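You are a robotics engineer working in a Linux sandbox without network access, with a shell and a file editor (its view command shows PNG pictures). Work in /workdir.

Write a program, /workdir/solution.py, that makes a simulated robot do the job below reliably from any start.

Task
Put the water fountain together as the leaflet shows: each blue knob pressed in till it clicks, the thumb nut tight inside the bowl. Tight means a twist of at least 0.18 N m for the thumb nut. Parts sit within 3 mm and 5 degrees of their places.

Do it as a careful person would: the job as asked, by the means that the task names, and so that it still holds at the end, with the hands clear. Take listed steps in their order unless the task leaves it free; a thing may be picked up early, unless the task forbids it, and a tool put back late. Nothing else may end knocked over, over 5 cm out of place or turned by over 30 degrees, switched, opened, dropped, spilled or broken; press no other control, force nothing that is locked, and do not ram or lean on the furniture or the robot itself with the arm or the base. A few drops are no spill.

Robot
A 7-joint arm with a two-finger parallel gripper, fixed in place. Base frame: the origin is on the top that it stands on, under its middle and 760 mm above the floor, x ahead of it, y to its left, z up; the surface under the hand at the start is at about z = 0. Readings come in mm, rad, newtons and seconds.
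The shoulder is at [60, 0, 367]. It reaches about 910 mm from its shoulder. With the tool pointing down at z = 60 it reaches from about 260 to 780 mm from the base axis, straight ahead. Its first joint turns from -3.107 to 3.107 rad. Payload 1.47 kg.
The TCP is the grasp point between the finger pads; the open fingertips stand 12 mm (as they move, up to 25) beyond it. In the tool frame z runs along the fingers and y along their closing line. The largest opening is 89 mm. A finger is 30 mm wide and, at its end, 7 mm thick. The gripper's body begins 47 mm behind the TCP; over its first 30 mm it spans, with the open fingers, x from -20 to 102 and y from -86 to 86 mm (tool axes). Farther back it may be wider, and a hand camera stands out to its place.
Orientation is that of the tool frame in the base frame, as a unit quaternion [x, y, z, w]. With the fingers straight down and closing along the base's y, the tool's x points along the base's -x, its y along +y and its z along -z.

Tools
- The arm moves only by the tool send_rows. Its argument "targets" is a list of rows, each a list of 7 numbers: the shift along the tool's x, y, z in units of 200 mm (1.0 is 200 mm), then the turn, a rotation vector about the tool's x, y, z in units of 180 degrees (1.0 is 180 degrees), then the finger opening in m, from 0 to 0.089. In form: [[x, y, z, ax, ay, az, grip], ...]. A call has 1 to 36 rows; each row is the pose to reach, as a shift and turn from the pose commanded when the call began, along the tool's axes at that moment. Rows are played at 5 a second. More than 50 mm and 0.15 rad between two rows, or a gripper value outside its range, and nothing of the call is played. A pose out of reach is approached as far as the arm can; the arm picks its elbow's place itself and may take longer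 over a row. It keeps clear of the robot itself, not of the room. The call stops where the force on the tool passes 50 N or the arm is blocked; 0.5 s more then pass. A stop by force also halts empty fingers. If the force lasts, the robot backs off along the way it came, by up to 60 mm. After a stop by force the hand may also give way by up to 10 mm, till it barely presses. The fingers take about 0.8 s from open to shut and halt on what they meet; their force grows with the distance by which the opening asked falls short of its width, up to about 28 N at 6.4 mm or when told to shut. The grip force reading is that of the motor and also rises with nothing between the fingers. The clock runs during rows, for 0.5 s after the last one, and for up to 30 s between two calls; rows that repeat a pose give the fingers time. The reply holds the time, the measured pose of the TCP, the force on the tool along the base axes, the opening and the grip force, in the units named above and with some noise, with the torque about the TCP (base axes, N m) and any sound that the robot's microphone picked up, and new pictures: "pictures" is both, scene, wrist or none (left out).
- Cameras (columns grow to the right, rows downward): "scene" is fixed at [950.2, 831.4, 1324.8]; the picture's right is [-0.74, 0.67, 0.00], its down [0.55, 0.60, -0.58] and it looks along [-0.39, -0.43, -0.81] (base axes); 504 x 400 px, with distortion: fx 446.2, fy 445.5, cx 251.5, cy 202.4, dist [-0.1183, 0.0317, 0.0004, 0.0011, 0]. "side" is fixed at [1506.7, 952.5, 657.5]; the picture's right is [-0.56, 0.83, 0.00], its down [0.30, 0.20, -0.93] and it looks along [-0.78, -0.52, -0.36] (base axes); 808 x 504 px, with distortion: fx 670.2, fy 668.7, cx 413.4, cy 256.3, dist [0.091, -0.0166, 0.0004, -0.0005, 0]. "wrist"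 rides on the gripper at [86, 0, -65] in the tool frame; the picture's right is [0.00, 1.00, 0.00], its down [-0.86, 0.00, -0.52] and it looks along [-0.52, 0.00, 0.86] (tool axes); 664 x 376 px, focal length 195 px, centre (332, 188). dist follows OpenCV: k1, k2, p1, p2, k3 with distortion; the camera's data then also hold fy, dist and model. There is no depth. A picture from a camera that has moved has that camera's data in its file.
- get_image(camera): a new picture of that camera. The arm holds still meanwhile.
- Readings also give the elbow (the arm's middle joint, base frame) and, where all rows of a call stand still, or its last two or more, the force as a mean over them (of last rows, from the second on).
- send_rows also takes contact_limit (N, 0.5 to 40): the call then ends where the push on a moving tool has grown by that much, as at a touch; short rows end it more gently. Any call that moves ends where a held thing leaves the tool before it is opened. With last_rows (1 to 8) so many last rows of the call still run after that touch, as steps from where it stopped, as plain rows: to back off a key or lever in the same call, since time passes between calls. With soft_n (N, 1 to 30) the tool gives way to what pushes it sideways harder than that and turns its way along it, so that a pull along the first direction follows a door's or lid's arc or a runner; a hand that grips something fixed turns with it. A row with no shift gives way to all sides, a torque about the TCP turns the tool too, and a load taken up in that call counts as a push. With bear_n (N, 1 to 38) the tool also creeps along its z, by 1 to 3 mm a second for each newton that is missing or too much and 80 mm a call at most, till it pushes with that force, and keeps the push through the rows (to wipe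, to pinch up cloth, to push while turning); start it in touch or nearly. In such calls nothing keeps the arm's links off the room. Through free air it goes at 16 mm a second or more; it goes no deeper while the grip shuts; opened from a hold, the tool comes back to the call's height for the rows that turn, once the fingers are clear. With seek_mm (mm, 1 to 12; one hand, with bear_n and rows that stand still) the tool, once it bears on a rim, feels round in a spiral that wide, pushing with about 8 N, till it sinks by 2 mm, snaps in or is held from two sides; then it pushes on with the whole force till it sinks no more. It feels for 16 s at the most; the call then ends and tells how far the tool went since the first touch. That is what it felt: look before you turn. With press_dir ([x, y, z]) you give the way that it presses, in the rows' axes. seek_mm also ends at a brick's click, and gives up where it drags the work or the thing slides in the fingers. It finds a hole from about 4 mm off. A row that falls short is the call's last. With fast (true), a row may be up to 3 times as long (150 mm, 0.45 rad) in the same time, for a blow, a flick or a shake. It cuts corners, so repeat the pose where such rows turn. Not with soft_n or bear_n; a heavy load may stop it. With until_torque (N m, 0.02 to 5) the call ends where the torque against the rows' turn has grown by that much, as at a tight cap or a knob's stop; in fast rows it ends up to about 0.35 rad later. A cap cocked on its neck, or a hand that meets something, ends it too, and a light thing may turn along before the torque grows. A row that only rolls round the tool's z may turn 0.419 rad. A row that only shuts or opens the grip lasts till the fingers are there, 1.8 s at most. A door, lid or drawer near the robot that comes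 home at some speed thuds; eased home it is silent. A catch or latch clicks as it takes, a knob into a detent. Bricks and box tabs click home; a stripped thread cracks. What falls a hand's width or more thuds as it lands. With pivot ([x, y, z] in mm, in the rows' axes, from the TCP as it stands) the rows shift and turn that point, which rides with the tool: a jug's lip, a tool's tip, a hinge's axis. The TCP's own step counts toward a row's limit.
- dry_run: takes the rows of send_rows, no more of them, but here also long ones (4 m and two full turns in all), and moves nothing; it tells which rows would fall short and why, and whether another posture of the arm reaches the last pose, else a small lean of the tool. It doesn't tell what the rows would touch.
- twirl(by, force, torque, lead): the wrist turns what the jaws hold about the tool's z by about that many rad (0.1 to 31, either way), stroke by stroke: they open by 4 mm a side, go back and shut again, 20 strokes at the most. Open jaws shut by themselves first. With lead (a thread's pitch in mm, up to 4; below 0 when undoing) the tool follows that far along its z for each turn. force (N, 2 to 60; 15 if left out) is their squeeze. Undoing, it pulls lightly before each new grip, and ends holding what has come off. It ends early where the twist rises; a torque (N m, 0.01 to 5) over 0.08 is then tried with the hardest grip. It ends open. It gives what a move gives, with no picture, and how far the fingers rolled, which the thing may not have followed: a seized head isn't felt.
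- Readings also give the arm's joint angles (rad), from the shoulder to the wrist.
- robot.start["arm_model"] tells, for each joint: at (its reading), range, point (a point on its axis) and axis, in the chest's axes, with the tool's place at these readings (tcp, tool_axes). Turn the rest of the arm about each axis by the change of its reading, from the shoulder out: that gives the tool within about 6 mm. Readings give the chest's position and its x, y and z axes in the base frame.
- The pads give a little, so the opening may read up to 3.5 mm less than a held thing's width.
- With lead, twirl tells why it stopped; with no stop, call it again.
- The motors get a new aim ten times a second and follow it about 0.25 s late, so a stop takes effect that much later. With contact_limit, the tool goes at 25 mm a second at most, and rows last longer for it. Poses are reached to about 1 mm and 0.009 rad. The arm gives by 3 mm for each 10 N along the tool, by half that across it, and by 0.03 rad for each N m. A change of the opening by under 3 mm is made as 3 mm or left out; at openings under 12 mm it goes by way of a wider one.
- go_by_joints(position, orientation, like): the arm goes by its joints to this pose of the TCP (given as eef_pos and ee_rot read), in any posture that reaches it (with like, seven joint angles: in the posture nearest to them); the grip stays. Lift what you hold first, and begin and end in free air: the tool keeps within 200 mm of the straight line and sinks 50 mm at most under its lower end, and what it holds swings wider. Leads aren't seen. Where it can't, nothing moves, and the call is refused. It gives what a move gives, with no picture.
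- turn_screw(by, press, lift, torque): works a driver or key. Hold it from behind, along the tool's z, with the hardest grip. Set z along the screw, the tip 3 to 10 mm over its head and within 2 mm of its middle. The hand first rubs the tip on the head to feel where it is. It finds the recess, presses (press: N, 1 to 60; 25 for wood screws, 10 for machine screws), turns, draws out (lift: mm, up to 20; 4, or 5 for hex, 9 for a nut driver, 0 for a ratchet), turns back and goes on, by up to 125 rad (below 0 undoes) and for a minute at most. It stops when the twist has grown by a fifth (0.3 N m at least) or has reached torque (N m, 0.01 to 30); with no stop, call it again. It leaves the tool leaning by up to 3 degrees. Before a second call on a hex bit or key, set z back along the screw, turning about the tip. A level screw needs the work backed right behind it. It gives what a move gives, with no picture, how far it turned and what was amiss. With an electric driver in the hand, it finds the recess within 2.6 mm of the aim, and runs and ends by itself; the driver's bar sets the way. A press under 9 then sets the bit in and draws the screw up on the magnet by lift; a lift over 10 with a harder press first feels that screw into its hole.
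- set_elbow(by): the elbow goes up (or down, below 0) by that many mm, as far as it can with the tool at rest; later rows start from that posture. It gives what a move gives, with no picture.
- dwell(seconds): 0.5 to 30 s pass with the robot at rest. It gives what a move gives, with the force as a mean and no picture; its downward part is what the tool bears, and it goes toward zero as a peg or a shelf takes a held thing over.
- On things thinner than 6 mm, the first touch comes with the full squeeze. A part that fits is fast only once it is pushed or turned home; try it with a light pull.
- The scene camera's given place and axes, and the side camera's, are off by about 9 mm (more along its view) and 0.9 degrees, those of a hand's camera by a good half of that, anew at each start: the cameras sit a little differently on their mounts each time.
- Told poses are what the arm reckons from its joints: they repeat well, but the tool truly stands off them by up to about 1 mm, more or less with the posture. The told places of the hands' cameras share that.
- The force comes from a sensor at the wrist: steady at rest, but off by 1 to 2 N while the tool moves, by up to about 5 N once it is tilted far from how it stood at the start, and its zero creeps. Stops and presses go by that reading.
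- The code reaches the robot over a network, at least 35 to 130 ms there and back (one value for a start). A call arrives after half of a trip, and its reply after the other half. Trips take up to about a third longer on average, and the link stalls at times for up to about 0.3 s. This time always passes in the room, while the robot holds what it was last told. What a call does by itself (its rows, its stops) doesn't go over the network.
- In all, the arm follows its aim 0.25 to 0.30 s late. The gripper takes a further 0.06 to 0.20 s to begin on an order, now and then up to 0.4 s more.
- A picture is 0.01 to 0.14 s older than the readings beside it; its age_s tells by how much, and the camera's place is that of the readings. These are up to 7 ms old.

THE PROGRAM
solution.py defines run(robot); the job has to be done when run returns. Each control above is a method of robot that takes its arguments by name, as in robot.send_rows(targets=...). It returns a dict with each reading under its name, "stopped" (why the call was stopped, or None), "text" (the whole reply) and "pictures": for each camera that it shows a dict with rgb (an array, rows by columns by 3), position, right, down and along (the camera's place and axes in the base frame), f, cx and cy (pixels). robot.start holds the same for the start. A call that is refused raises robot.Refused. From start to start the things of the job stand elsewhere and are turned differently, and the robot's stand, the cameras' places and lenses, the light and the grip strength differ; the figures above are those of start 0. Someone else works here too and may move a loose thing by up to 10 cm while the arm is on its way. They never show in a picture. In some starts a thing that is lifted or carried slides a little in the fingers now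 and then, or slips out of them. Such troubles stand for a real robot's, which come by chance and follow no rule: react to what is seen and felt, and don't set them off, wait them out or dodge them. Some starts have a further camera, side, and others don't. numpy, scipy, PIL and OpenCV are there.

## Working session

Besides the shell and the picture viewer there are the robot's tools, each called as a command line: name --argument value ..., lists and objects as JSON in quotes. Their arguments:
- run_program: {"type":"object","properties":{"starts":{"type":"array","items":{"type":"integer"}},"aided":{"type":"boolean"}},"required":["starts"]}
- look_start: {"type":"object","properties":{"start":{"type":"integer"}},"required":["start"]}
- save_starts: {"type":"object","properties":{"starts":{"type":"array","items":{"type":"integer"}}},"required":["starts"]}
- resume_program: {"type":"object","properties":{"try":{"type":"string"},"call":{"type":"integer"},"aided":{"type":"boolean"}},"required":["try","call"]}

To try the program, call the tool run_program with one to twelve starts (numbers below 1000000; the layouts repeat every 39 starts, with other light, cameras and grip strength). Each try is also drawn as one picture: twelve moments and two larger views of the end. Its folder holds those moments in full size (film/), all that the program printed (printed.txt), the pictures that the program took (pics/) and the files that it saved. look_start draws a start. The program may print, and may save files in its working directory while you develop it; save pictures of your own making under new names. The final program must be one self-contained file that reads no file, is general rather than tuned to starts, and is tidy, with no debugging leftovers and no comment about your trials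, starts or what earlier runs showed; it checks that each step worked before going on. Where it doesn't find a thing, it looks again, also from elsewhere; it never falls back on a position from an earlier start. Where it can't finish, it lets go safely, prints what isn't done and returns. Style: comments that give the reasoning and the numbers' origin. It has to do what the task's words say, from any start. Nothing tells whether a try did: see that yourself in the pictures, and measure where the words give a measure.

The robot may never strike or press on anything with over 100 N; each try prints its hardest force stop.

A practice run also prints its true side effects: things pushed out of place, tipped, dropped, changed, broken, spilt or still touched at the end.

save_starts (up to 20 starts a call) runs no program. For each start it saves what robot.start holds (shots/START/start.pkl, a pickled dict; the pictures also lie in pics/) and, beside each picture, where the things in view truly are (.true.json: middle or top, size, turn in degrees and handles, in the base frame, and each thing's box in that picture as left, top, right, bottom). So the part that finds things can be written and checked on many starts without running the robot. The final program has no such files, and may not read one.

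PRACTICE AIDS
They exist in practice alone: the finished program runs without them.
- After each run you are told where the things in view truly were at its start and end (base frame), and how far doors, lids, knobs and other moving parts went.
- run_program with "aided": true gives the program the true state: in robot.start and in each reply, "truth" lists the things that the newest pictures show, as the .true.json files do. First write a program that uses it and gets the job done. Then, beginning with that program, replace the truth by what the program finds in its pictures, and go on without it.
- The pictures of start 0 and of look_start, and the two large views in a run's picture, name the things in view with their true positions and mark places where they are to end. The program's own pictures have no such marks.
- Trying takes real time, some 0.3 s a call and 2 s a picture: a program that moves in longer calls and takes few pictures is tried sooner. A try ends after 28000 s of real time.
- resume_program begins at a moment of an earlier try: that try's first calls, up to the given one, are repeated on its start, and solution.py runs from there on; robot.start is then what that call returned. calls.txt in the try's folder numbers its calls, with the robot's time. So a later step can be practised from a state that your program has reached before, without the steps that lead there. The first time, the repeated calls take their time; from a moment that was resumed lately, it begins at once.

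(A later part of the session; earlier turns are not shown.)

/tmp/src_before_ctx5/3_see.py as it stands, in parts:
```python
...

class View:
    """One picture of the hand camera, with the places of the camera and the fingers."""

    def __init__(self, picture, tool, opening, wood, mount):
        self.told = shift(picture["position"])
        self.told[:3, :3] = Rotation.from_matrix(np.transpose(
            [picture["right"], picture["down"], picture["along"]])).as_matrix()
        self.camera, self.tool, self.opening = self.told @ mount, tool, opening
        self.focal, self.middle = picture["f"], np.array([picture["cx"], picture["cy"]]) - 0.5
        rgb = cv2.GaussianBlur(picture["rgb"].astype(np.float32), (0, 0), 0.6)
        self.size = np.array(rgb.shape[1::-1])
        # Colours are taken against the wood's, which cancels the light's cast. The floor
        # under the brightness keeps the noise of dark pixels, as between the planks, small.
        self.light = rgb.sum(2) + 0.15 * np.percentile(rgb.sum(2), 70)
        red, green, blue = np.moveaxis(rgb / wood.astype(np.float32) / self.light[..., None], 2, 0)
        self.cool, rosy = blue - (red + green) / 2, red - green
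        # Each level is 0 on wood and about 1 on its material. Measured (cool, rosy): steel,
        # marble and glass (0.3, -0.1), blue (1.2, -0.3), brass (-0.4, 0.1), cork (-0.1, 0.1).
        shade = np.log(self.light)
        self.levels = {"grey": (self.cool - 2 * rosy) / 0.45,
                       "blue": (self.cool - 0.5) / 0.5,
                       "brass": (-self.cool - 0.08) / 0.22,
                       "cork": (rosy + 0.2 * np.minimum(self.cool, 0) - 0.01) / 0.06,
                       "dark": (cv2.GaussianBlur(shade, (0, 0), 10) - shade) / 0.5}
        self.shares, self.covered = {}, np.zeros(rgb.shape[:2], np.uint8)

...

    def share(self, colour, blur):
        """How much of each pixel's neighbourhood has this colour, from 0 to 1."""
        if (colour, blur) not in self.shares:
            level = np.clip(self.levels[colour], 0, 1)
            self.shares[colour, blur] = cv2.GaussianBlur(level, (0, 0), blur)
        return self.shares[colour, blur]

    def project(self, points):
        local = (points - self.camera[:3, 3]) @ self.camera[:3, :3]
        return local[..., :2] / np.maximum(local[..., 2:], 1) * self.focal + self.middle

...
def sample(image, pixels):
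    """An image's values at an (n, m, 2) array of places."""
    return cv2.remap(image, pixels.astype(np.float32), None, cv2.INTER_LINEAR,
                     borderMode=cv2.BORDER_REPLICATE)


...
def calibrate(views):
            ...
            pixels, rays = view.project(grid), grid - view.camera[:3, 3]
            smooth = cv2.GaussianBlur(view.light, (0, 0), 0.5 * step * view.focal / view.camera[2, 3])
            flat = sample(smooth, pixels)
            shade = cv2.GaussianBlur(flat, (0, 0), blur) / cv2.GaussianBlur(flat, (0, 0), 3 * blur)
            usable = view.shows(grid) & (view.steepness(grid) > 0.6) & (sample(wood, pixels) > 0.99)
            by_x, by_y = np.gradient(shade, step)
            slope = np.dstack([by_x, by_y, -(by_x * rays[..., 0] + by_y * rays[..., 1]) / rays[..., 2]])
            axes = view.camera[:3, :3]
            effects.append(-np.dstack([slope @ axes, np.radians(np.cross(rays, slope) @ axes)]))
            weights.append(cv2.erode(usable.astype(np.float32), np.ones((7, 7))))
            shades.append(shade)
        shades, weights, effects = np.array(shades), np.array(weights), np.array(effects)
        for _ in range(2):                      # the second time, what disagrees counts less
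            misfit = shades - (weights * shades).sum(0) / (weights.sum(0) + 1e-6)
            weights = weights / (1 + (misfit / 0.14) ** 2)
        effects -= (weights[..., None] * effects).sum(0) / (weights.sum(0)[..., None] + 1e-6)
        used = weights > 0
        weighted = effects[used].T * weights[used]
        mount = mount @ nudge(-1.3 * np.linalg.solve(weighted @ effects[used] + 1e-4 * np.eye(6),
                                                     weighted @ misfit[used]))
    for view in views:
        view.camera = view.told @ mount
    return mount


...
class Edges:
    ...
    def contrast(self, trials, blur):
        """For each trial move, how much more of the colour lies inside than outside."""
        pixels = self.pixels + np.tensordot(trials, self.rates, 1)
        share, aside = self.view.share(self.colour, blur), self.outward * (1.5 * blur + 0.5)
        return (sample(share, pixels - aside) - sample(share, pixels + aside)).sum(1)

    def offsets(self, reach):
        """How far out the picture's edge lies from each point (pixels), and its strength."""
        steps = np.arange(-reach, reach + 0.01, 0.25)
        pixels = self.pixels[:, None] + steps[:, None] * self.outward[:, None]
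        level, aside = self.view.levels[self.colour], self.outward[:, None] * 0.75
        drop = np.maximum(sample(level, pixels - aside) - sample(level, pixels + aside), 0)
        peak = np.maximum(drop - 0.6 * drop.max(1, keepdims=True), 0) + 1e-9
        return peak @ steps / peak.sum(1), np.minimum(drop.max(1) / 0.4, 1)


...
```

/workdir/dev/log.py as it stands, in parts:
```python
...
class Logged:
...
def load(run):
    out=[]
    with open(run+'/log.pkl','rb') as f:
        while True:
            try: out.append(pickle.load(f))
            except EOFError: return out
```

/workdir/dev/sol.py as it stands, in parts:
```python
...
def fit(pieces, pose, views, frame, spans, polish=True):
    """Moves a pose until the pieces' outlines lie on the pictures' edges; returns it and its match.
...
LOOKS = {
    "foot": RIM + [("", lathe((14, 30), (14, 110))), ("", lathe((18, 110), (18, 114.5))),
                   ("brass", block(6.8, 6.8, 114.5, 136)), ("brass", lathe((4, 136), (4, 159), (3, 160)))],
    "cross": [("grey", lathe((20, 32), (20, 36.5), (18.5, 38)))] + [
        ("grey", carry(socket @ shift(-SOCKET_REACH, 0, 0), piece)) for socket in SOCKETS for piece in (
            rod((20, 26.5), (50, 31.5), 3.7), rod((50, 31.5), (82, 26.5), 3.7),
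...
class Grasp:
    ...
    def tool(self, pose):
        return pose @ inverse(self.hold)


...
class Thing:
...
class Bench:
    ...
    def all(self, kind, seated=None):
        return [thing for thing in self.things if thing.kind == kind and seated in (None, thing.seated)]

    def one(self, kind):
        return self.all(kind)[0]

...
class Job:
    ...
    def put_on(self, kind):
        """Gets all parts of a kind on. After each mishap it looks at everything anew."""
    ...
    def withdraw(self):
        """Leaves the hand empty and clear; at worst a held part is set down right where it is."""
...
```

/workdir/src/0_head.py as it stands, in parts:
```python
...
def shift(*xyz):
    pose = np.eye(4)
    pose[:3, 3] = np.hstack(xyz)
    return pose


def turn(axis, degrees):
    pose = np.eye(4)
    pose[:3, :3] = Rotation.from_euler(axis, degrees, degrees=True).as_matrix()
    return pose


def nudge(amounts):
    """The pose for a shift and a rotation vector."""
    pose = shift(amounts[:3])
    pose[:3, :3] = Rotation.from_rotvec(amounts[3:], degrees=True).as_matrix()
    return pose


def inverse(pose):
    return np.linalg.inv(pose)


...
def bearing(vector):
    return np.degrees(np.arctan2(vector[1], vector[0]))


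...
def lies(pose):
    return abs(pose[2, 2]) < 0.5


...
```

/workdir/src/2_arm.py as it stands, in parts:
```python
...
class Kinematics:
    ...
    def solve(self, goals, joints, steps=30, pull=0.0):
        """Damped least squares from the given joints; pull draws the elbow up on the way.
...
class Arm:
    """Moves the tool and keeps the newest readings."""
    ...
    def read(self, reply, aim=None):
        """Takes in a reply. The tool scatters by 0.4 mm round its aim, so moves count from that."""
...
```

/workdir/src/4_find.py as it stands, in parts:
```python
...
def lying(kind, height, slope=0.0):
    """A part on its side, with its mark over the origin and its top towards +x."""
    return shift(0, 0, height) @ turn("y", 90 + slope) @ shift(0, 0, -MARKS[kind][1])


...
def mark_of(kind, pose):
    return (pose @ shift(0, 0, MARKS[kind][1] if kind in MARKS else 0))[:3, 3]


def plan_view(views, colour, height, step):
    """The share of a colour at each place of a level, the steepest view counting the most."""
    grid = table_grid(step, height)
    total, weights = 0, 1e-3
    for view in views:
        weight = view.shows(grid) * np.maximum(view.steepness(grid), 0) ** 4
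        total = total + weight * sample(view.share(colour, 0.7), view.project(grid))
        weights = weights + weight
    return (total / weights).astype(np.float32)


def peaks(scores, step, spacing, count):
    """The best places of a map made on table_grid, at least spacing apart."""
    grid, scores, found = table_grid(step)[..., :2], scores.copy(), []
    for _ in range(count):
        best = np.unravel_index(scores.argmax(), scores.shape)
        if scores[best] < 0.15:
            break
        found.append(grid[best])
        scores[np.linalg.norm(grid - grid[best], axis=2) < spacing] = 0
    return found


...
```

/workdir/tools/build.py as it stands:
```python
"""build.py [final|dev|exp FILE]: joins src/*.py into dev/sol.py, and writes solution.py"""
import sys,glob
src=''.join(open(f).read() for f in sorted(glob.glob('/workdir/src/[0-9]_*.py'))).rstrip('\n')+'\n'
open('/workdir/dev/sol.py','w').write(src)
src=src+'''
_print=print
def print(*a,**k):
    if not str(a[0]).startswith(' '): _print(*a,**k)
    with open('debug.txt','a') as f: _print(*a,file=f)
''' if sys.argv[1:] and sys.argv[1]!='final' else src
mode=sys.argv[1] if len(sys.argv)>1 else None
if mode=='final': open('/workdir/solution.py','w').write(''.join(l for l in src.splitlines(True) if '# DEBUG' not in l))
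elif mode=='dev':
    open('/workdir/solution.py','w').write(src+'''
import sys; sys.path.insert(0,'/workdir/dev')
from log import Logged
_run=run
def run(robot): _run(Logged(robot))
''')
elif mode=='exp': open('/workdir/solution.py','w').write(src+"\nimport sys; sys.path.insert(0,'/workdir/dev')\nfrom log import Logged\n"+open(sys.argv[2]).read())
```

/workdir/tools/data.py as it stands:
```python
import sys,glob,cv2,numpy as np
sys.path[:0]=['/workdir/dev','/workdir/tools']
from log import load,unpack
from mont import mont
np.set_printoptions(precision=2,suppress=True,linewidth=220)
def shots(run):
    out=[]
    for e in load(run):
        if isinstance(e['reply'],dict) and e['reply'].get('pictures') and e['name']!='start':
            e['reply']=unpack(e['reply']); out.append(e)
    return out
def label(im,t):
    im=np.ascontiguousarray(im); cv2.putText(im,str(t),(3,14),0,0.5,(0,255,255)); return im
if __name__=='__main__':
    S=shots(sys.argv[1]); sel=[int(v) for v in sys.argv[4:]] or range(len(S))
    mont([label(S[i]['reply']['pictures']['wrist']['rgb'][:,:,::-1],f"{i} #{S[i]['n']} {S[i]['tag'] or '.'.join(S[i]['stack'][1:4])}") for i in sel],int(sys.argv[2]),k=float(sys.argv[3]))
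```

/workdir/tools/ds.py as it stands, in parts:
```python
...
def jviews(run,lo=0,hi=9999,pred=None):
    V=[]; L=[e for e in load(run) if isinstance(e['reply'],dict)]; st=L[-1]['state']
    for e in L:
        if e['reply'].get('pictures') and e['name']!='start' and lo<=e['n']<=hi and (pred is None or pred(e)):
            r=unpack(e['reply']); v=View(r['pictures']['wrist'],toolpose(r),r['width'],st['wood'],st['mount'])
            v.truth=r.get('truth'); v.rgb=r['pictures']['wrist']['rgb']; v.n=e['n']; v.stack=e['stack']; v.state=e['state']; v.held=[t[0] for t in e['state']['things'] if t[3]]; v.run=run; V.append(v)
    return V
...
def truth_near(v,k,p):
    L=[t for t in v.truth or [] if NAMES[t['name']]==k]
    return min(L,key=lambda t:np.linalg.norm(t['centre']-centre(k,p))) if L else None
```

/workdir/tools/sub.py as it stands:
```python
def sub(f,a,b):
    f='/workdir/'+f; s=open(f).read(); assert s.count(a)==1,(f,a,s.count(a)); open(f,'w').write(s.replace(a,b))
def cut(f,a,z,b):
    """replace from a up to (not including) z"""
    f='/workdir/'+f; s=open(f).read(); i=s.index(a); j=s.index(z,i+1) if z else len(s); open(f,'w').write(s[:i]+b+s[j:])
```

```bash
cd /workdir && grep -n "levels\|\.cool\|\.light\|\.share" src/*.py tools/*.py | grep -v "^src/3_see.py:3[0-9]" ; cat > /tmp/e3.py <<'E'
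def sub(f,a,b):
    p='/workdir/src/'+f; s=open(p).read(); assert s.count(a)==1,(f,s.count(a),a); open(p,'w').write(s.replace(a,b))
sub('3_see.py','''class View:
''','''# Each level is 0 on wood and about 1 on its material. Measured (cool, rosy): steel, marble and
# glass (0.3, -0.1), blue (1.2, -0.3), brass (-0.4, 0.1), cork (-0.1, 0.1).
LEVELS = {"grey": lambda cool, rosy, dark: (cool - 2 * rosy) / 0.45,
          "blue": lambda cool, rosy, dark: (cool - 0.5) / 0.5,
          "brass": lambda cool, rosy, dark: (-cool - 0.08) / 0.22,
          "cork": lambda cool, rosy, dark: (rosy + 0.2 * np.minimum(cool, 0) - 0.01) / 0.06,
          "dark": lambda cool, rosy, dark: dark / 0.5}


class View:
''')
sub('3_see.py','''        self.cool, rosy = blue - (red + green) / 2, red - green
        # Each level is 0 on wood and about 1 on its material. Measured (cool, rosy): steel,
        # marble and glass (0.3, -0.1), blue (1.2, -0.3), brass (-0.4, 0.1), cork (-0.1, 0.1).
        shade = np.log(self.light)
        self.levels = {"grey": (self.cool - 2 * rosy) / 0.45,
                       "blue": (self.cool - 0.5) / 0.5,
                       "brass": (-self.cool - 0.08) / 0.22,
                       "cork": (rosy + 0.2 * np.minimum(self.cool, 0) - 0.01) / 0.06,
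                       "dark": (cv2.GaussianBlur(shade, (0, 0), 10) - shade) / 0.5}
''','''        self.cool, shade = blue - (red + green) / 2, np.log(self.light)
        self.hues = self.cool, red - green, cv2.GaussianBlur(shade, (0, 0), 10) - shade
''')
sub('3_see.py','''    def share(self, colour, blur):
        """How much of each pixel's neighbourhood has this colour, from 0 to 1."""
        if (colour, blur) not in self.shares:
            level = np.clip(self.levels[colour], 0, 1)
            self.shares[colour, blur] = cv2.GaussianBlur(level, (0, 0), blur)
        return self.shares[colour, blur]
''','''    def level(self, colour, pixels):
        return LEVELS[colour](*(sample(hue, pixels) for hue in self.hues))

    def share(self, colour, blur, pixels):
        """How much of each pixel's neighbourhood has this colour, from 0 to 1."""
        if (colour, blur) not in self.shares:   # kept as bytes, to save memory
            share = cv2.GaussianBlur(np.clip(LEVELS[colour](*self.hues), 0, 1), (0, 0), blur)
            self.shares[colour, blur] = cv2.convertScaleAbs(share, alpha=255)
        return sample(self.shares[colour, blur], pixels) / np.float32(255)
''')
sub('3_see.py','''        pixels = self.pixels + np.tensordot(trials, self.rates, 1)
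        share, aside = self.view.share(self.colour, blur), self.outward * (1.5 * blur + 0.5)
        return (sample(share, pixels - aside) - sample(share, pixels + aside)).sum(1)
''','''        pixels, aside = self.pixels + np.tensordot(trials, self.rates, 1), self.outward * (1.5 * blur + 0.5)
        inside, outside = (self.view.share(self.colour, blur, pixels + way * aside) for way in (-1, 1))
        return (inside - outside).sum(1)
''')
sub('3_see.py','''        level, aside = self.view.levels[self.colour], self.outward[:, None] * 0.75
        drop = np.maximum(sample(level, pixels - aside) - sample(level, pixels + aside), 0)
''','''        inside, outside = (self.view.level(self.colour, pixels + way * self.outward[:, None])
                           for way in (-0.75, 0.75))
        drop = np.maximum(inside - outside, 0)
''')
sub('4_find.py','''sample(view.share(colour, 0.7), view.project(grid))''','''view.share(colour, 0.7, view.project(grid))''')
sub('3_see.py','''            effects.append(-np.dstack([slope @ axes, np.radians(np.cross(rays, slope) @ axes)]))
            weights.append(cv2.erode(usable.astype(np.float32), np.ones((7, 7))))
            shades.append(shade)
        shades, weights, effects = np.array(shades), np.array(weights), np.array(effects)
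''','''            effect = -np.dstack([slope @ axes, np.radians(np.cross(rays, slope) @ axes)])
            weights.append(cv2.erode(usable.astype(np.float32), np.ones((7, 7))))
            effects.append(effect[weights[-1] > 0])
            shades.append(shade)
        shades, weights = np.array(shades), np.array(weights)
''')
sub('3_see.py','''        effects -= (weights[..., None] * effects).sum(0) / (weights.sum(0)[..., None] + 1e-6)
        used = weights > 0
        weighted = effects[used].T * weights[used]
        mount = mount @ nudge(-1.3 * np.linalg.solve(weighted @ effects[used] + 1e-4 * np.eye(6),
                                                     weighted @ misfit[used]))
''','''        # Least squares on how each picture's shade changes with the mount against the mean one.
        means, stiffness, pull = np.zeros((*grid.shape[:2], 6)), 1e-4 * np.eye(6), 0
        for weight, effect in zip(weights / (weights.sum(0) + 1e-6), effects):
            means[weight > 0] += weight[weight > 0, None] * effect
        for weight, effect, off in zip(weights, effects, misfit):
            used = weight > 0
            weighted = (effect - means[used]).T * weight[used]
            stiffness, pull = stiffness + weighted @ (effect - means[used]), pull + weighted @ off[used]
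        mount = mount @ nudge(-1.3 * np.linalg.solve(stiffness, pull))
''')
E
python /tmp/e3.py && python tools/build.py && python /tmp/t35.py runs/022_start199
```

```text
src/3_see.py:40:        self.levels = {"grey": (self.cool - 2 * rosy) / 0.45,
src/3_see.py:41:                       "blue": (self.cool - 0.5) / 0.5,
src/3_see.py:42:                       "brass": (-self.cool - 0.08) / 0.22,
src/3_see.py:43:                       "cork": (rosy + 0.2 * np.minimum(self.cool, 0) - 0.01) / 0.06,
src/3_see.py:45:        self.shares, self.covered = {}, np.zeros(rgb.shape[:2], np.uint8)
src/3_see.py:60:        if (colour, blur) not in self.shares:
src/3_see.py:61:            level = np.clip(self.levels[colour], 0, 1)
src/3_see.py:62:            self.shares[colour, blur] = cv2.GaussianBlur(level, (0, 0), blur)
src/3_see.py:63:        return self.shares[colour, blur]
src/3_see.py:109:        other = (np.abs(cv2.medianBlur(view.cool, 5) - 0.03) > 0.17).astype(np.uint8)
src/3_see.py:118:            smooth = cv2.GaussianBlur(view.light, (0, 0), 0.5 * step * view.focal / view.camera[2, 3])
src/3_see.py:196:        share, aside = self.view.share(self.colour, blur), self.outward * (1.5 * blur + 0.5)
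src/3_see.py:203:        level, aside = self.view.levels[self.colour], self.outward[:, None] * 0.75
src/4_find.py:71:        total = total + weight * sample(view.share(colour, 0.7), view.project(grid))
src/4_find.py:188:        by_x, by_y = np.gradient(cv2.GaussianBlur(sample(view.cool, view.project(grid)), (0, 0), 1.5))
import [36, 79]
views [76, 123]
cal [80, 185] 2.10912888
ident [108, 347] 10.572164698
cal [116, 347] 13.962142527
ident [134, 378] 23.515488294
[-2.69 -3.28  7.09] [('foot', 386.4, 97.1), ('lid', 410.7, 265.9), ('cross', 414.9, -101.0), ('bowl', 267.4, -205.3), ('sieve', 385.9, 425.1), ('nut', 400.4, -314.2), ('holder', 261.6, 440.3), ('washer', 336.1, -386.2), ('knob', 306.0, 217.5), ('knob', 296.6, 599.3), ('knob', 296.4, 442.6), ('knob', 374.5, 562.8), ('leaflet', 157.2, 571.2)]
```

```bash
cd /workdir && sed -i 's/        found.append(grid\[best\])/        found.append(grid[best].copy())/' src/4_find.py && python tools/build.py && python /tmp/t35.py runs/022_start199 | cut -c1-100 && cat > /tmp/tip.py <<'E'
# lays each lying knob aside tipped first
_choose=Job.choose
def choose(self,kind):
    thing,grasp,rest=_choose(self,kind)
    if kind=='knob' and lies(thing.pose) and rest is None and getattr(self,'flip',True):
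        self.flip=False
        return thing,grasp,lying('knob',12.8,-20)
    if rest is None: self.flip=True
    return thing,grasp,rest
Job.choose=choose
_lay=Job.lay_down
def lay(self,rest):
    b=Job.best_grasp; Job.best_grasp=lambda s,things,fam,*a: b(s,[Thing(t.kind,shift(mark_of('knob',t.pose)[:2],0)@turn('z',bearing(t.pose[:3,2]))@lying('knob',11.3)) if t.kind=='knob' else t for t in things],fam,*a)
    try: _lay(self,rest)
    finally: Job.best_grasp=b
Job.lay_down=lay
def run(robot):
    job=Job(Logged(robot))
    job.put_on('cross'); print(job.put_on('knob')); job.withdraw()
E
python tools/build.py exp /tmp/tip.py
```

```text
import [36, 78]
views [76, 123]
cal [85, 182] 2.16087309
ident [101, 182] 10.656978609
cal [127, 242] 13.397090438
ident [128, 242] 22.038288885
[-2.69 -3.28  7.09] [('foot', 386.4, 97.1), ('lid', 410.7, 265.9), ('cross', 414.9, -101.0), ('bowl'
```

run_program --starts '[196,211,212,213]' --aided true

```text
start 196: the program ran to its end; ended at 1071 s after 647 calls; force stops 0; side effects: none; picture: runs/023_start196/film.png
truly, at the start (base frame, mm): fountain foot middle [292.0, 8.0, 80.0], turned 90.0 degrees; tap cross middle [343.0, -207.0, 19.0], turned 141.0 degrees; cork washer middle [188.0, -515.0, 4.0], turned 113.0 degrees; glass bowl middle [145.0, -330.0, 38.0], turned 90.0 degrees; ice sieve middle [271.0, 325.0, 16.0], turned 92.0 degrees; domed lid middle [330.0, 162.0, 33.0], turned 90.0 degrees; tap knob middle [155.0, 504.0, 12.0], turned 172.0 degrees; tap knob middle [232.0, 199.0, 12.0], turned 147.0 degrees; tap knob middle [231.0, 437.0, 12.0], turned 71.0 degrees; tap knob middle [164.0, 166.0, 12.0], turned 110.0 degrees; thumb nut middle [320.0, -491.0, 16.0], turned -111.0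 degrees; knob holder middle [160.0, 340.0, 10.0], turned 180.0 degrees
truly, at the end (base frame, mm): fountain foot middle [351.0, -60.0, 80.0], turned 89.0 degrees; tap cross middle [350.0, -60.0, 118.0], turned 88.0 degrees; cork washer middle [188.0, -515.0, 4.0], turned 113.0 degrees; glass bowl middle [145.0, -330.0, 38.0], turned 90.0 degrees; ice sieve middle [271.0, 325.0, 16.0], turned 92.0 degrees; domed lid middle [330.0, 162.0, 33.0], turned 90.0 degrees; tap knob middle [569.0, 44.0, 10.0], turned -63.0 degrees; tap knob middle [232.0, 199.0, 12.0], turned 147.0 degrees; tap knob middle [527.0, 298.0, 10.0], turned -56.0 degrees; tap knob middle [164.0, 166.0, 12.0], turned 110.0 degrees; thumb nut middle [320.0, -491.0, 16.0], turned -111.0 degrees; knob holder middle [160.0, 340.0, 10.0], turned 180.0 degrees
With the cross: the foot is not where it was.
False

start 211: the program ran to its end; ended at 1061 s after 605 calls; force stops 0; side effects: none; picture: runs/023_start211/film.png
truly, at the start (base frame, mm): fountain foot middle [287.0, 42.0, 80.0], turned 91.0 degrees; tap cross middle [315.0, -158.0, 19.0], turned 140.0 degrees; cork washer middle [285.0, -375.0, 4.0], turned -70.0 degrees; glass bowl middle [147.0, -263.0, 38.0], turned 89.0 degrees; ice sieve middle [271.0, 380.0, 16.0], turned 93.0 degrees; domed lid middle [324.0, 206.0, 33.0], turned 88.0 degrees; tap knob middle [256.0, 510.0, 12.0], turned 36.0 degrees; tap knob middle [219.0, 258.0, 12.0], turned -127.0 degrees; tap knob middle [206.0, 515.0, 12.0], turned -76.0 degrees; tap knob middle [175.0, 229.0, 12.0], turned 179.0 degrees; thumb nut middle [291.0, -452.0, 16.0], turned -134.0 degrees
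truly, at the end (base frame, mm): fountain foot middle [287.0, 42.0, 80.0], turned 92.0 degrees; tap cross middle [287.0, 42.0, 118.0], turned -177.0 degrees; cork washer middle [285.0, -375.0, 4.0], turned -70.0 degrees; glass bowl middle [147.0, -263.0, 38.0], turned 89.0 degrees; ice sieve middle [271.0, 380.0, 16.0], turned 93.0 degrees; domed lid middle [324.0, 206.0, 33.0], turned 88.0 degrees; tap knob middle [527.0, 348.0, 10.0], turned 19.0 degrees; tap knob middle [219.0, 258.0, 12.0], turned -127.0 degrees; tap knob middle [519.0, -207.0, 10.0], turned -139.0 degrees; tap knob middle [175.0, 229.0, 12.0], turned 179.0 degrees; thumb nut middle [291.0, -452.0, 16.0], turned -134.0 degrees
False

start 212: the program ran to its end; ended at 888 s after 511 calls; force stops 0; side effects: none; picture: runs/023_start212/film.png
truly, at the start (base frame, mm): fountain foot middle [400.0, 140.0, 80.0], turned 90.0 degrees; tap cross middle [462.0, -91.0, 19.0], turned 148.0 degrees; cork washer middle [295.0, -338.0, 4.0], turned 161.0 degrees; glass bowl middle [245.0, -180.0, 38.0], turned 90.0 degrees; ice sieve middle [385.0, 475.0, 16.0], turned 90.0 degrees; domed lid middle [410.0, 314.0, 33.0], turned 84.0 degrees; tap knob middle [259.0, 352.0, 12.0], turned 18.0 degrees; tap knob middle [266.0, 215.0, 12.0], turned 141.0 degrees; tap knob middle [306.0, 587.0, 12.0], turned -3.0 degrees; tap knob middle [409.0, 571.0, 12.0], turned 10.0 degrees; thumb nut middle [370.0, -353.0, 16.0], turned 47.0 degrees
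truly, at the end (base frame, mm): fountain foot middle [400.0, 140.0, 80.0], turned 90.0 degrees; tap cross middle [400.0, 140.0, 118.0], turned 180.0 degrees; cork washer middle [295.0, -338.0, 4.0], turned 161.0 degrees; glass bowl middle [245.0, -180.0, 38.0], turned 90.0 degrees; ice sieve middle [385.0, 475.0, 16.0], turned 90.0 degrees; domed lid middle [410.0, 314.0, 33.0], turned 84.0 degrees; tap knob middle [259.0, 352.0, 12.0], turned 18.0 degrees; tap knob middle [266.0, 215.0, 12.0], turned 141.0 degrees; tap knob middle [306.0, 587.0, 12.0], turned -3.0 degrees; tap knob middle [540.0, -129.0, 10.0], turned -178.0 degrees; thumb nut middle [370.0, -353.0, 16.0], turned 47.0 degrees
False

start 213: the program ran to its end; ended at 899 s after 523 calls; force stops 0; side effects: none; picture: runs/023_start213/film.png
truly, at the start (base frame, mm): fountain foot middle [350.0, 140.0, 80.0], turned 90.0 degrees; tap cross middle [371.0, -52.0, 19.0], turned 136.0 degrees; cork washer middle [329.0, -182.0, 4.0], turned 99.0 degrees; glass bowl middle [195.0, -180.0, 38.0], turned 90.0 degrees; ice sieve middle [335.0, 475.0, 16.0], turned 90.0 degrees; domed lid middle [380.0, 312.0, 33.0], turned 90.0 degrees; tap knob middle [232.0, 478.0, 12.0], turned 93.0 degrees; tap knob middle [267.0, 368.0, 12.0], turned -42.0 degrees; tap knob middle [253.0, 591.0, 12.0], turned -113.0 degrees; tap knob middle [209.0, 656.0, 12.0], turned -54.0 degrees; thumb nut middle [309.0, -258.0, 16.0], turned -66.0 degrees; knob holder middle [198.0, 455.0, 10.0], turned -178.0 degrees; leaflet middle [-1.0, 623.0, 133.0], turned 73.0 degrees
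truly, at the end (base frame, mm): fountain foot middle [350.0, 140.0, 80.0], turned 90.0 degrees; tap cross middle [350.0, 140.0, 118.0], turned -180.0 degrees; cork washer middle [329.0, -182.0, 4.0], turned 99.0 degrees; glass bowl middle [195.0, -180.0, 38.0], turned 90.0 degrees; ice sieve middle [335.0, 475.0, 16.0], turned 90.0 degrees; domed lid middle [380.0, 312.0, 33.0], turned 90.0 degrees; tap knob middle [232.0, 478.0, 12.0], turned 93.0 degrees; tap knob middle [267.0, 368.0, 12.0], turned -42.0 degrees; tap knob middle [253.0, 591.0, 12.0], turned -113.0 degrees; tap knob middle [544.0, -119.0, 10.0], turned 139.0 degrees; thumb nut middle [309.0, -258.0, 16.0], turned -66.0 degrees
False
```

```bash
cd /workdir && for s in 196 212; do grep -v sockets runs/023_start$s/debug.txt | head -24 | cut -c1-70 | paste - - - ; echo; done; for s in 196 211 212 213; do grep pitch runs/023_start$s/debug.txt | awk '{printf "%s ", $2}'; echo; done; grep -h sockets runs/023_*/debug.txt | sort | uniq -c | sort -k3 | sed -n '1p;$p'
```

```text
With the cross: the foot is not where it was.	 near cross [0.55 0.42]	 over cross -0.1 1.6 0.34
 released 1.2 0.31	 near knob [0.34 0.37]	 pitch -5 [-0.2 -0.   0.5]
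 replan knob	 near knob [0.44 0.49]	 pitch 19 [ 1.1 -0.   0.6]
 replan knob	 near knob [0.44 0.44]	 pitch 20 [1.5 0.  0.6]
 replan knob	 near knob [0.38 0.26]	 pitch -3 [-0.6  0.   0.7]
 replan knob	 near knob [0.45 0.4 ]	 pitch 16 [1.3 0.  0.2]
 replan knob	 near knob [0.45 0.44]	 pitch 21 [ 0.7 -0.2  1. ]
 replan knob	 near knob [0.43 0.43]	 pitch 21 [ 1.  -0.1  0.7]

 near cross [0.63 0.48]	 over cross 3.5 4.4 0.32	 released 1.4 0.33
 near knob [0.54 0.5 ]	 pitch 0 [-0.  -0.1  0.1]	 near knob [0.56 0.62]
 pitch 6 [0.2 0.1 0.6]	 replan knob	 near knob [0.45 0.52]
 pitch 18 [0.9 0.1 0.7]	 replan knob	 near knob [0.47 0.51]
 pitch 19 [ 1.  -0.1  0.4]	 replan knob	 near knob [0.43 0.42]
 pitch 13 [1.  0.1 0.6]	 replan knob	 near knob [0.49 0.45]
 pitch 21 [ 1.  -0.1  1. ]	 replan knob	 near knob [0.46 0.42]
 pitch 15 [ 1.2 -0.   1. ]	 replan knob	 near knob [0.43 0.42]

-5 19 20 -3 16 21 21 21 15 14 14 17 
3 17 -3 17 16 16 17 20 18 15 11 1 
0 6 18 19 13 21 15 17 16 13 15 19 13 
-2 20 20 19 -1 21 7 12 16 17 12 12 
      1  sockets 0.32 [-1.1  0. ]
      1  sockets 0.37 [-1.3 -0.6]
```

```bash
cd /workdir && cat > /tmp/t36.py <<'E'
import sys; sys.path.insert(0,'/workdir/tools')
from ds import *
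P=LOOKS['knob']
def pitch(p,V,spans,start=-10):
    frame=shift(mark_of('knob',p))@turn('z',bearing(p[:3,2])); level=inverse(frame)@p
    q=frame@shift(0,0,.7)@turn('y',start)@level
    for sp in spans: q,s=fit(P,q,V,frame,sp)
    return np.degrees(np.arcsin(q[2,2])),s
for run in sorted(glob.glob('/workdir/runs/023_*'))[int(sys.argv[1])::2]:
    L=[e for e in load(run) if isinstance(e['reply'],dict)]
    pics=[e for e in L if e['reply'].get('pictures') and 'take' in e['stack']]
    out=[]
    for a,b,c in zip(pics,pics[1:],pics[2:]):
        if 'look_from' not in a['stack'] or 'look_from' in b['stack'] or 'look_from' in c['stack']: continue
        V=jviews(run,a['n'],c['n']); lo=V[-1]
        nxt=[e for e in L if e['n']==c['n']+1][0]
        K=[p for k,p,s,h in nxt['state']['things'] if k=='knob' and not s and lies(p)]
        p=min(K,key=lambda p:np.linalg.norm(mark_of('knob',p)[:2]-lo.tool[:2,3]))
        t=truth_near(lo,'knob',p)
        r=[pitch(p,V,((3,3,1,0,14,8),(2,2,1,0,10,5)))[0],pitch(p,V[:1]+V[2:],((3,3,1,0,14,8),(2,2,1,0,10,5)))[0],pitch(p,V,((3,3,1,0,14,8),(2,2,1,0,10,5),(2,2,1,0,10,5)))[0]]
        s=[pitch(p,V,((2,2,0,0,0,6),(1,1,0,0,0,3)),a_)[1] for a_ in (0,-20)]
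        print(run[-3:],c['n'],t['tilt'],np.round(r).astype(int),np.round(100*(s[1]-s[0]),1),flush=True)
E
(python /tmp/t36.py 0 > /tmp/o0 & python /tmp/t36.py 1 > /tmp/o1; wait); cat /tmp/o0 /tmp/o1 | sort -k3,3n | paste - - -
```

```text
196 174 70 [19 20 20] 6.1	196 220 70 [20 21 20] 5.3	196 309 70 [16 17 16] 3.0
196 355 70 [21 23 22] 9.0	196 401 70 [21 21 21] 8.9	196 446 70 [21 21 21] 7.2
196 491 70 [15 16 15] 6.0	196 536 70 [14 16 15] 8.1	196 582 70 [14 13  8] 0.1
196 618 70 [17 20 19] 5.7	211 130 70 [17 18 17] 3.1	211 220 70 [17 19 18] 3.8
211 254 70 [16 17 18] -5.1	211 302 70 [16 16 16] 0.7	211 348 70 [17 19 17] 1.7
211 394 70 [20 21 19] 5.3	211 440 70 [18 20 18] 3.9	211 485 70 [15 16 15] 4.8
211 531 70 [11 13 11] -2.1	212 149 70 [18 22 18] 4.5	212 195 70 [19 19 19] 8.1
212 241 70 [13 14 13] 4.3	212 287 70 [21 21 21] 9.8	212 332 70 [15 15 15] 8.6
212 365 70 [17 18 18] 3.0	212 391 70 [16 16 16] 3.0	212 417 70 [13 13 14] 2.8
212 442 70 [15 15 15] -0.5	212 468 70 [19 22 19] 4.7	212 493 70 [13 12 13] -3.5
213 127 70 [20 21 21] 4.5	213 172 70 [20 20 20] 4.5	213 217 70 [19 20 19] 6.3
213 306 70 [21 22 20] 5.2	213 397 70 [12 15 12] -0.3	213 430 70 [16 16 16] 7.8
213 456 70 [17 18 17] 9.2	213 481 70 [12 13 12] 4.5	213 506 70 [12 13 13] 2.8
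196 123 90 [-5 -5 -6] -3.7	196 264 90 [-3 -2 -3] -0.2	211 174 90 [-3 -1 -3] -0.4
211 577 90 [1 0 1] -14.6	211 83 90 [3 5 2] -8.1	212 103 90 [6 5 6] -11.6
212 75 90 [ 0  0 -1] -10.8	213 262 90 [-1 -1 -1] -13.6	213 351 90 [7 6 5] -10.3
213 81 90 [-2 -2 -2] -6.7		
```

```bash
cd /workdir && python - <<'E'
import sys; sys.path.insert(0,'tools')
from sub import *
sub('src/4_find.py','''    tipped = found[2, 2] > np.sin(np.radians(11))
    return frame @ shift(0, 0, 1.5) @ turn("y", -20) @ level if tipped else pose
''','''    tipped = found[2, 2] > np.sin(np.radians(9))        # the fit is good to about 7 degrees
    return frame @ shift(1, 0, 1.5) @ turn("y", -20) @ level if tipped else pose
''')
s=open('/tmp/tip.py').read()
s=s.replace("""and getattr(self,'flip',True):
        self.flip=False
        return thing,grasp,lying('knob',12.8,-20)
    if rest is None: self.flip=True
""","""and len(self.bench.all('knob',True)) not in DONE:
        return thing,grasp,lying('knob',12.8,-20)
""").replace("    try: _lay(self,rest)","    DONE.add(len(self.bench.all('knob',True))); self.last=self.bench.held\n    try: _lay(self,rest)").replace("_choose=Job.choose","DONE=set()\n_choose=Job.choose")
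s=s.replace("    finally: Job.best_grasp=b","""    finally: Job.best_grasp=b
    t=self.last
    if t.kind=='knob': t.pose=shift(mark_of('knob',t.pose)[:2],0)@turn('z',bearing(t.pose[:3,2]))@lying('knob',11.3)
_bg=Job.best_grasp
def bg(self,things,fam,*a):
    l=getattr(self,'last',None)
    if l in things and fam in (top_grasps,leaning_grasps): things=[l]
    return _bg(self,things,fam,*a)
Job.best_grasp=bg""")
open('/tmp/tip.py','w').write(s); print(s)
E
python tools/build.py exp /tmp/tip.py
```

```text
# lays each lying knob aside tipped first
DONE=set()
_choose=Job.choose
def choose(self,kind):
    thing,grasp,rest=_choose(self,kind)
    if kind=='knob' and lies(thing.pose) and rest is None and len(self.bench.all('knob',True)) not in DONE:
        return thing,grasp,lying('knob',12.8,-20)
    return thing,grasp,rest
Job.choose=choose
_lay=Job.lay_down
def lay(self,rest):
    b=Job.best_grasp; Job.best_grasp=lambda s,things,fam,*a: b(s,[Thing(t.kind,shift(mark_of('knob',t.pose)[:2],0)@turn('z',bearing(t.pose[:3,2]))@lying('knob',11.3)) if t.kind=='knob' else t for t in things],fam,*a)
    DONE.add(len(self.bench.all('knob',True))); self.last=self.bench.held
    try: _lay(self,rest)
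    finally: Job.best_grasp=b
    t=self.last
    if t.kind=='knob': t.pose=shift(mark_of('knob',t.pose)[:2],0)@turn('z',bearing(t.pose[:3,2]))@lying('knob',11.3)
_bg=Job.best_grasp
def bg(self,things,fam,*a):
    l=getattr(self,'last',None)
    if l in things and fam in (top_grasps,leaning_grasps): things=[l]
    return _bg(self,things,fam,*a)
Job.best_grasp=bg
Job.lay_down=lay
def run(robot):
    job=Job(Logged(robot))
    job.put_on('cross'); print(job.put_on('knob')); job.withdraw()
```

run_program --starts '[214,215,216]' --aided true

```text
start 214: the program ran to its end; ended at 654 s after 386 calls; force stops 0; side effects: none; picture: runs/024_start214/film.png
truly, at the start (base frame, mm): fountain foot middle [400.0, 90.0, 80.0], turned 90.0 degrees; tap cross middle [433.0, -118.0, 19.0], turned 135.0 degrees; cork washer middle [353.0, -153.0, 4.0], turned 63.0 degrees; glass bowl middle [245.0, -230.0, 38.0], turned 90.0 degrees; ice sieve middle [383.0, 413.0, 16.0], turned 91.0 degrees; domed lid middle [424.0, 252.0, 33.0], turned 87.0 degrees; tap knob middle [258.0, 222.0, 12.0], turned -3.0 degrees; tap knob middle [243.0, 349.0, 25.0], turned 89.0 degrees; tap knob middle [326.0, 578.0, 12.0], turned -30.0 degrees; tap knob middle [312.0, 532.0, 12.0], turned -119.0 degrees; thumb nut middle [272.0, -407.0, 16.0], turned 43.0 degrees; knob holder middle [243.0, 377.0, 10.0], turned 179.0 degrees
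truly, at the end (base frame, mm): fountain foot middle [400.0, 90.0, 80.0], turned 90.0 degrees; tap cross middle [400.0, 90.0, 118.0], turned -180.0 degrees; cork washer middle [353.0, -153.0, 4.0], turned 63.0 degrees; glass bowl middle [245.0, -230.0, 38.0], turned 90.0 degrees; ice sieve middle [383.0, 413.0, 16.0], turned 91.0 degrees; domed lid middle [424.0, 252.0, 33.0], turned 87.0 degrees; tap knob middle [400.0, -2.0, 142.0], turned -9.0 degrees; tap knob middle [492.0, 90.0, 142.0], turned 33.0 degrees; tap knob middle [308.0, 89.0, 142.0], turned 1.0 degrees; tap knob middle [400.0, 182.0, 142.0], turned 45.0 degrees; thumb nut middle [272.0, -407.0, 16.0], turned 43.0 degrees; knob holder middle [243.0, 377.0, 10.0], turned 179.0 degrees
With the knob: a part slipped out of the fingers.
True

start 215: the program ran to its end; ended at 567 s after 334 calls; force stops 0; side effects: none; picture: runs/024_start215/film.png
truly, at the start (base frame, mm): fountain foot middle [328.0, 104.0, 80.0], turned 86.0 degrees; tap cross middle [392.0, -107.0, 19.0], turned 145.0 degrees; cork washer middle [370.0, -437.0, 4.0], turned 33.0 degrees; glass bowl middle [193.0, -199.0, 38.0], turned 90.0 degrees; ice sieve middle [335.0, 425.0, 16.0], turned 90.0 degrees; domed lid middle [380.0, 262.0, 33.0], turned 90.0 degrees; tap knob middle [235.0, 271.0, 12.0], turned 155.0 degrees; tap knob middle [284.0, 262.0, 12.0], turned -65.0 degrees; tap knob middle [332.0, 524.0, 12.0], turned -86.0 degrees; tap knob middle [259.0, 570.0, 12.0], turned 123.0 degrees; thumb nut middle [265.0, -321.0, 16.0], turned 88.0 degrees; knob holder middle [210.0, 440.0, 10.0], turned -180.0 degrees; leaflet middle [4.0, 554.0, 133.0], turned 73.0 degrees
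truly, at the end (base frame, mm): fountain foot middle [328.0, 104.0, 80.0], turned 86.0 degrees; tap cross middle [328.0, 104.0, 118.0], turned 176.0 degrees; cork washer middle [370.0, -437.0, 4.0], turned 33.0 degrees; glass bowl middle [193.0, -199.0, 38.0], turned 90.0 degrees; ice sieve middle [335.0, 425.0, 16.0], turned 90.0 degrees; domed lid middle [380.0, 262.0, 33.0], turned 90.0 degrees; tap knob middle [236.0, 110.0, 142.0], turned -4.0 degrees; tap knob middle [334.0, 195.0, 142.0], turned 32.0 degrees; tap knob middle [322.0, 12.0, 142.0], turned -36.0 degrees; tap knob middle [420.0, 97.0, 142.0], turned -6.0 degrees; thumb nut middle [265.0, -321.0, 16.0], turned 88.0 degrees; knob holder middle [210.0, 440.0, 10.0], turned -180.0 degrees
True

start 216: the program ran to its end; ended at 565 s after 324 calls; force stops 0; side effects: none; picture: runs/024_start216/film.png
truly, at the start (base frame, mm): fountain foot middle [393.0, 3.0, 80.0], turned 90.0 degrees; tap cross middle [455.0, -235.0, 19.0], turned 142.0 degrees; cork washer middle [393.0, -546.0, 4.0], turned 103.0 degrees; glass bowl middle [245.0, -330.0, 38.0], turned 90.0 degrees; ice sieve middle [375.0, 347.0, 16.0], turned 90.0 degrees; domed lid middle [430.0, 162.0, 33.0], turned 90.0 degrees; tap knob middle [292.0, 213.0, 12.0], turned -33.0 degrees; tap knob middle [305.0, 130.0, 12.0], turned 45.0 degrees; tap knob middle [309.0, 173.0, 12.0], turned 4.0 degrees; tap knob middle [254.0, 119.0, 12.0], turned 132.0 degrees; thumb nut middle [293.0, -483.0, 16.0], turned -54.0 degrees
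truly, at the end (base frame, mm): fountain foot middle [393.0, 3.0, 80.0], turned 90.0 degrees; tap cross middle [393.0, 3.0, 118.0], turned -180.0 degrees; cork washer middle [393.0, -546.0, 4.0], turned 103.0 degrees; glass bowl middle [245.0, -330.0, 38.0], turned 90.0 degrees; ice sieve middle [375.0, 347.0, 16.0], turned 90.0 degrees; domed lid middle [430.0, 162.0, 33.0], turned 90.0 degrees; tap knob middle [301.0, 3.0, 142.0], turned 118.0 degrees; tap knob middle [393.0, -89.0, 142.0], turned -32.0 degrees; tap knob middle [485.0, 3.0, 142.0], turned 15.0 degrees; tap knob middle [393.0, 95.0, 142.0], turned -1.0 degrees; thumb nut middle [293.0, -483.0, 16.0], turned -54.0 degrees
True
```

```bash
cd /workdir && for s in 214 215 216; do grep -E "pitch|over knob|snap|With" runs/024_start$s/debug.txt | cut -c1-26 | sed 's/\[.*//' | tr '\n' '|'; echo; echo; done
python tools/build.py dev
```

```text
 over knob -3.7 9.5 0.05| snap 26| pitch -2 |With the knob: a part slip| pitch 13 | pitch 10 | over knob -3.3 0.7 0.01| snap 26| pitch -2 | pitch 14 | over knob -2.3 -0.4 0.08| snap 26| pitch -1 | pitch 5 | over knob 7.5 4.7 0.02| over knob -2.0 -4.9 0.01| snap 26|

 pitch 0 | pitch 14 | over knob -3.7 -0.3 0.04| snap 14| pitch -1 | pitch 12 | over knob -3.9 0.0 0.08| snap 26| pitch -1 | pitch 14 | over knob -2.6 0.1 0.01| snap 22| pitch 2 | pitch 11 | over knob -4.1 -1.1 0.01| snap 14|

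 pitch -2 | pitch 9 | over knob -4.2 -0.5 0.03| snap 26| pitch -4 | pitch 12 | over knob -2.8 -1.9 0.01| snap 14| pitch 0 | pitch 13 | over knob -3.4 -4.1 0.02| snap 18| pitch 1 | pitch 13 | over knob -3.6 -4.5 0.01| snap 18|
```

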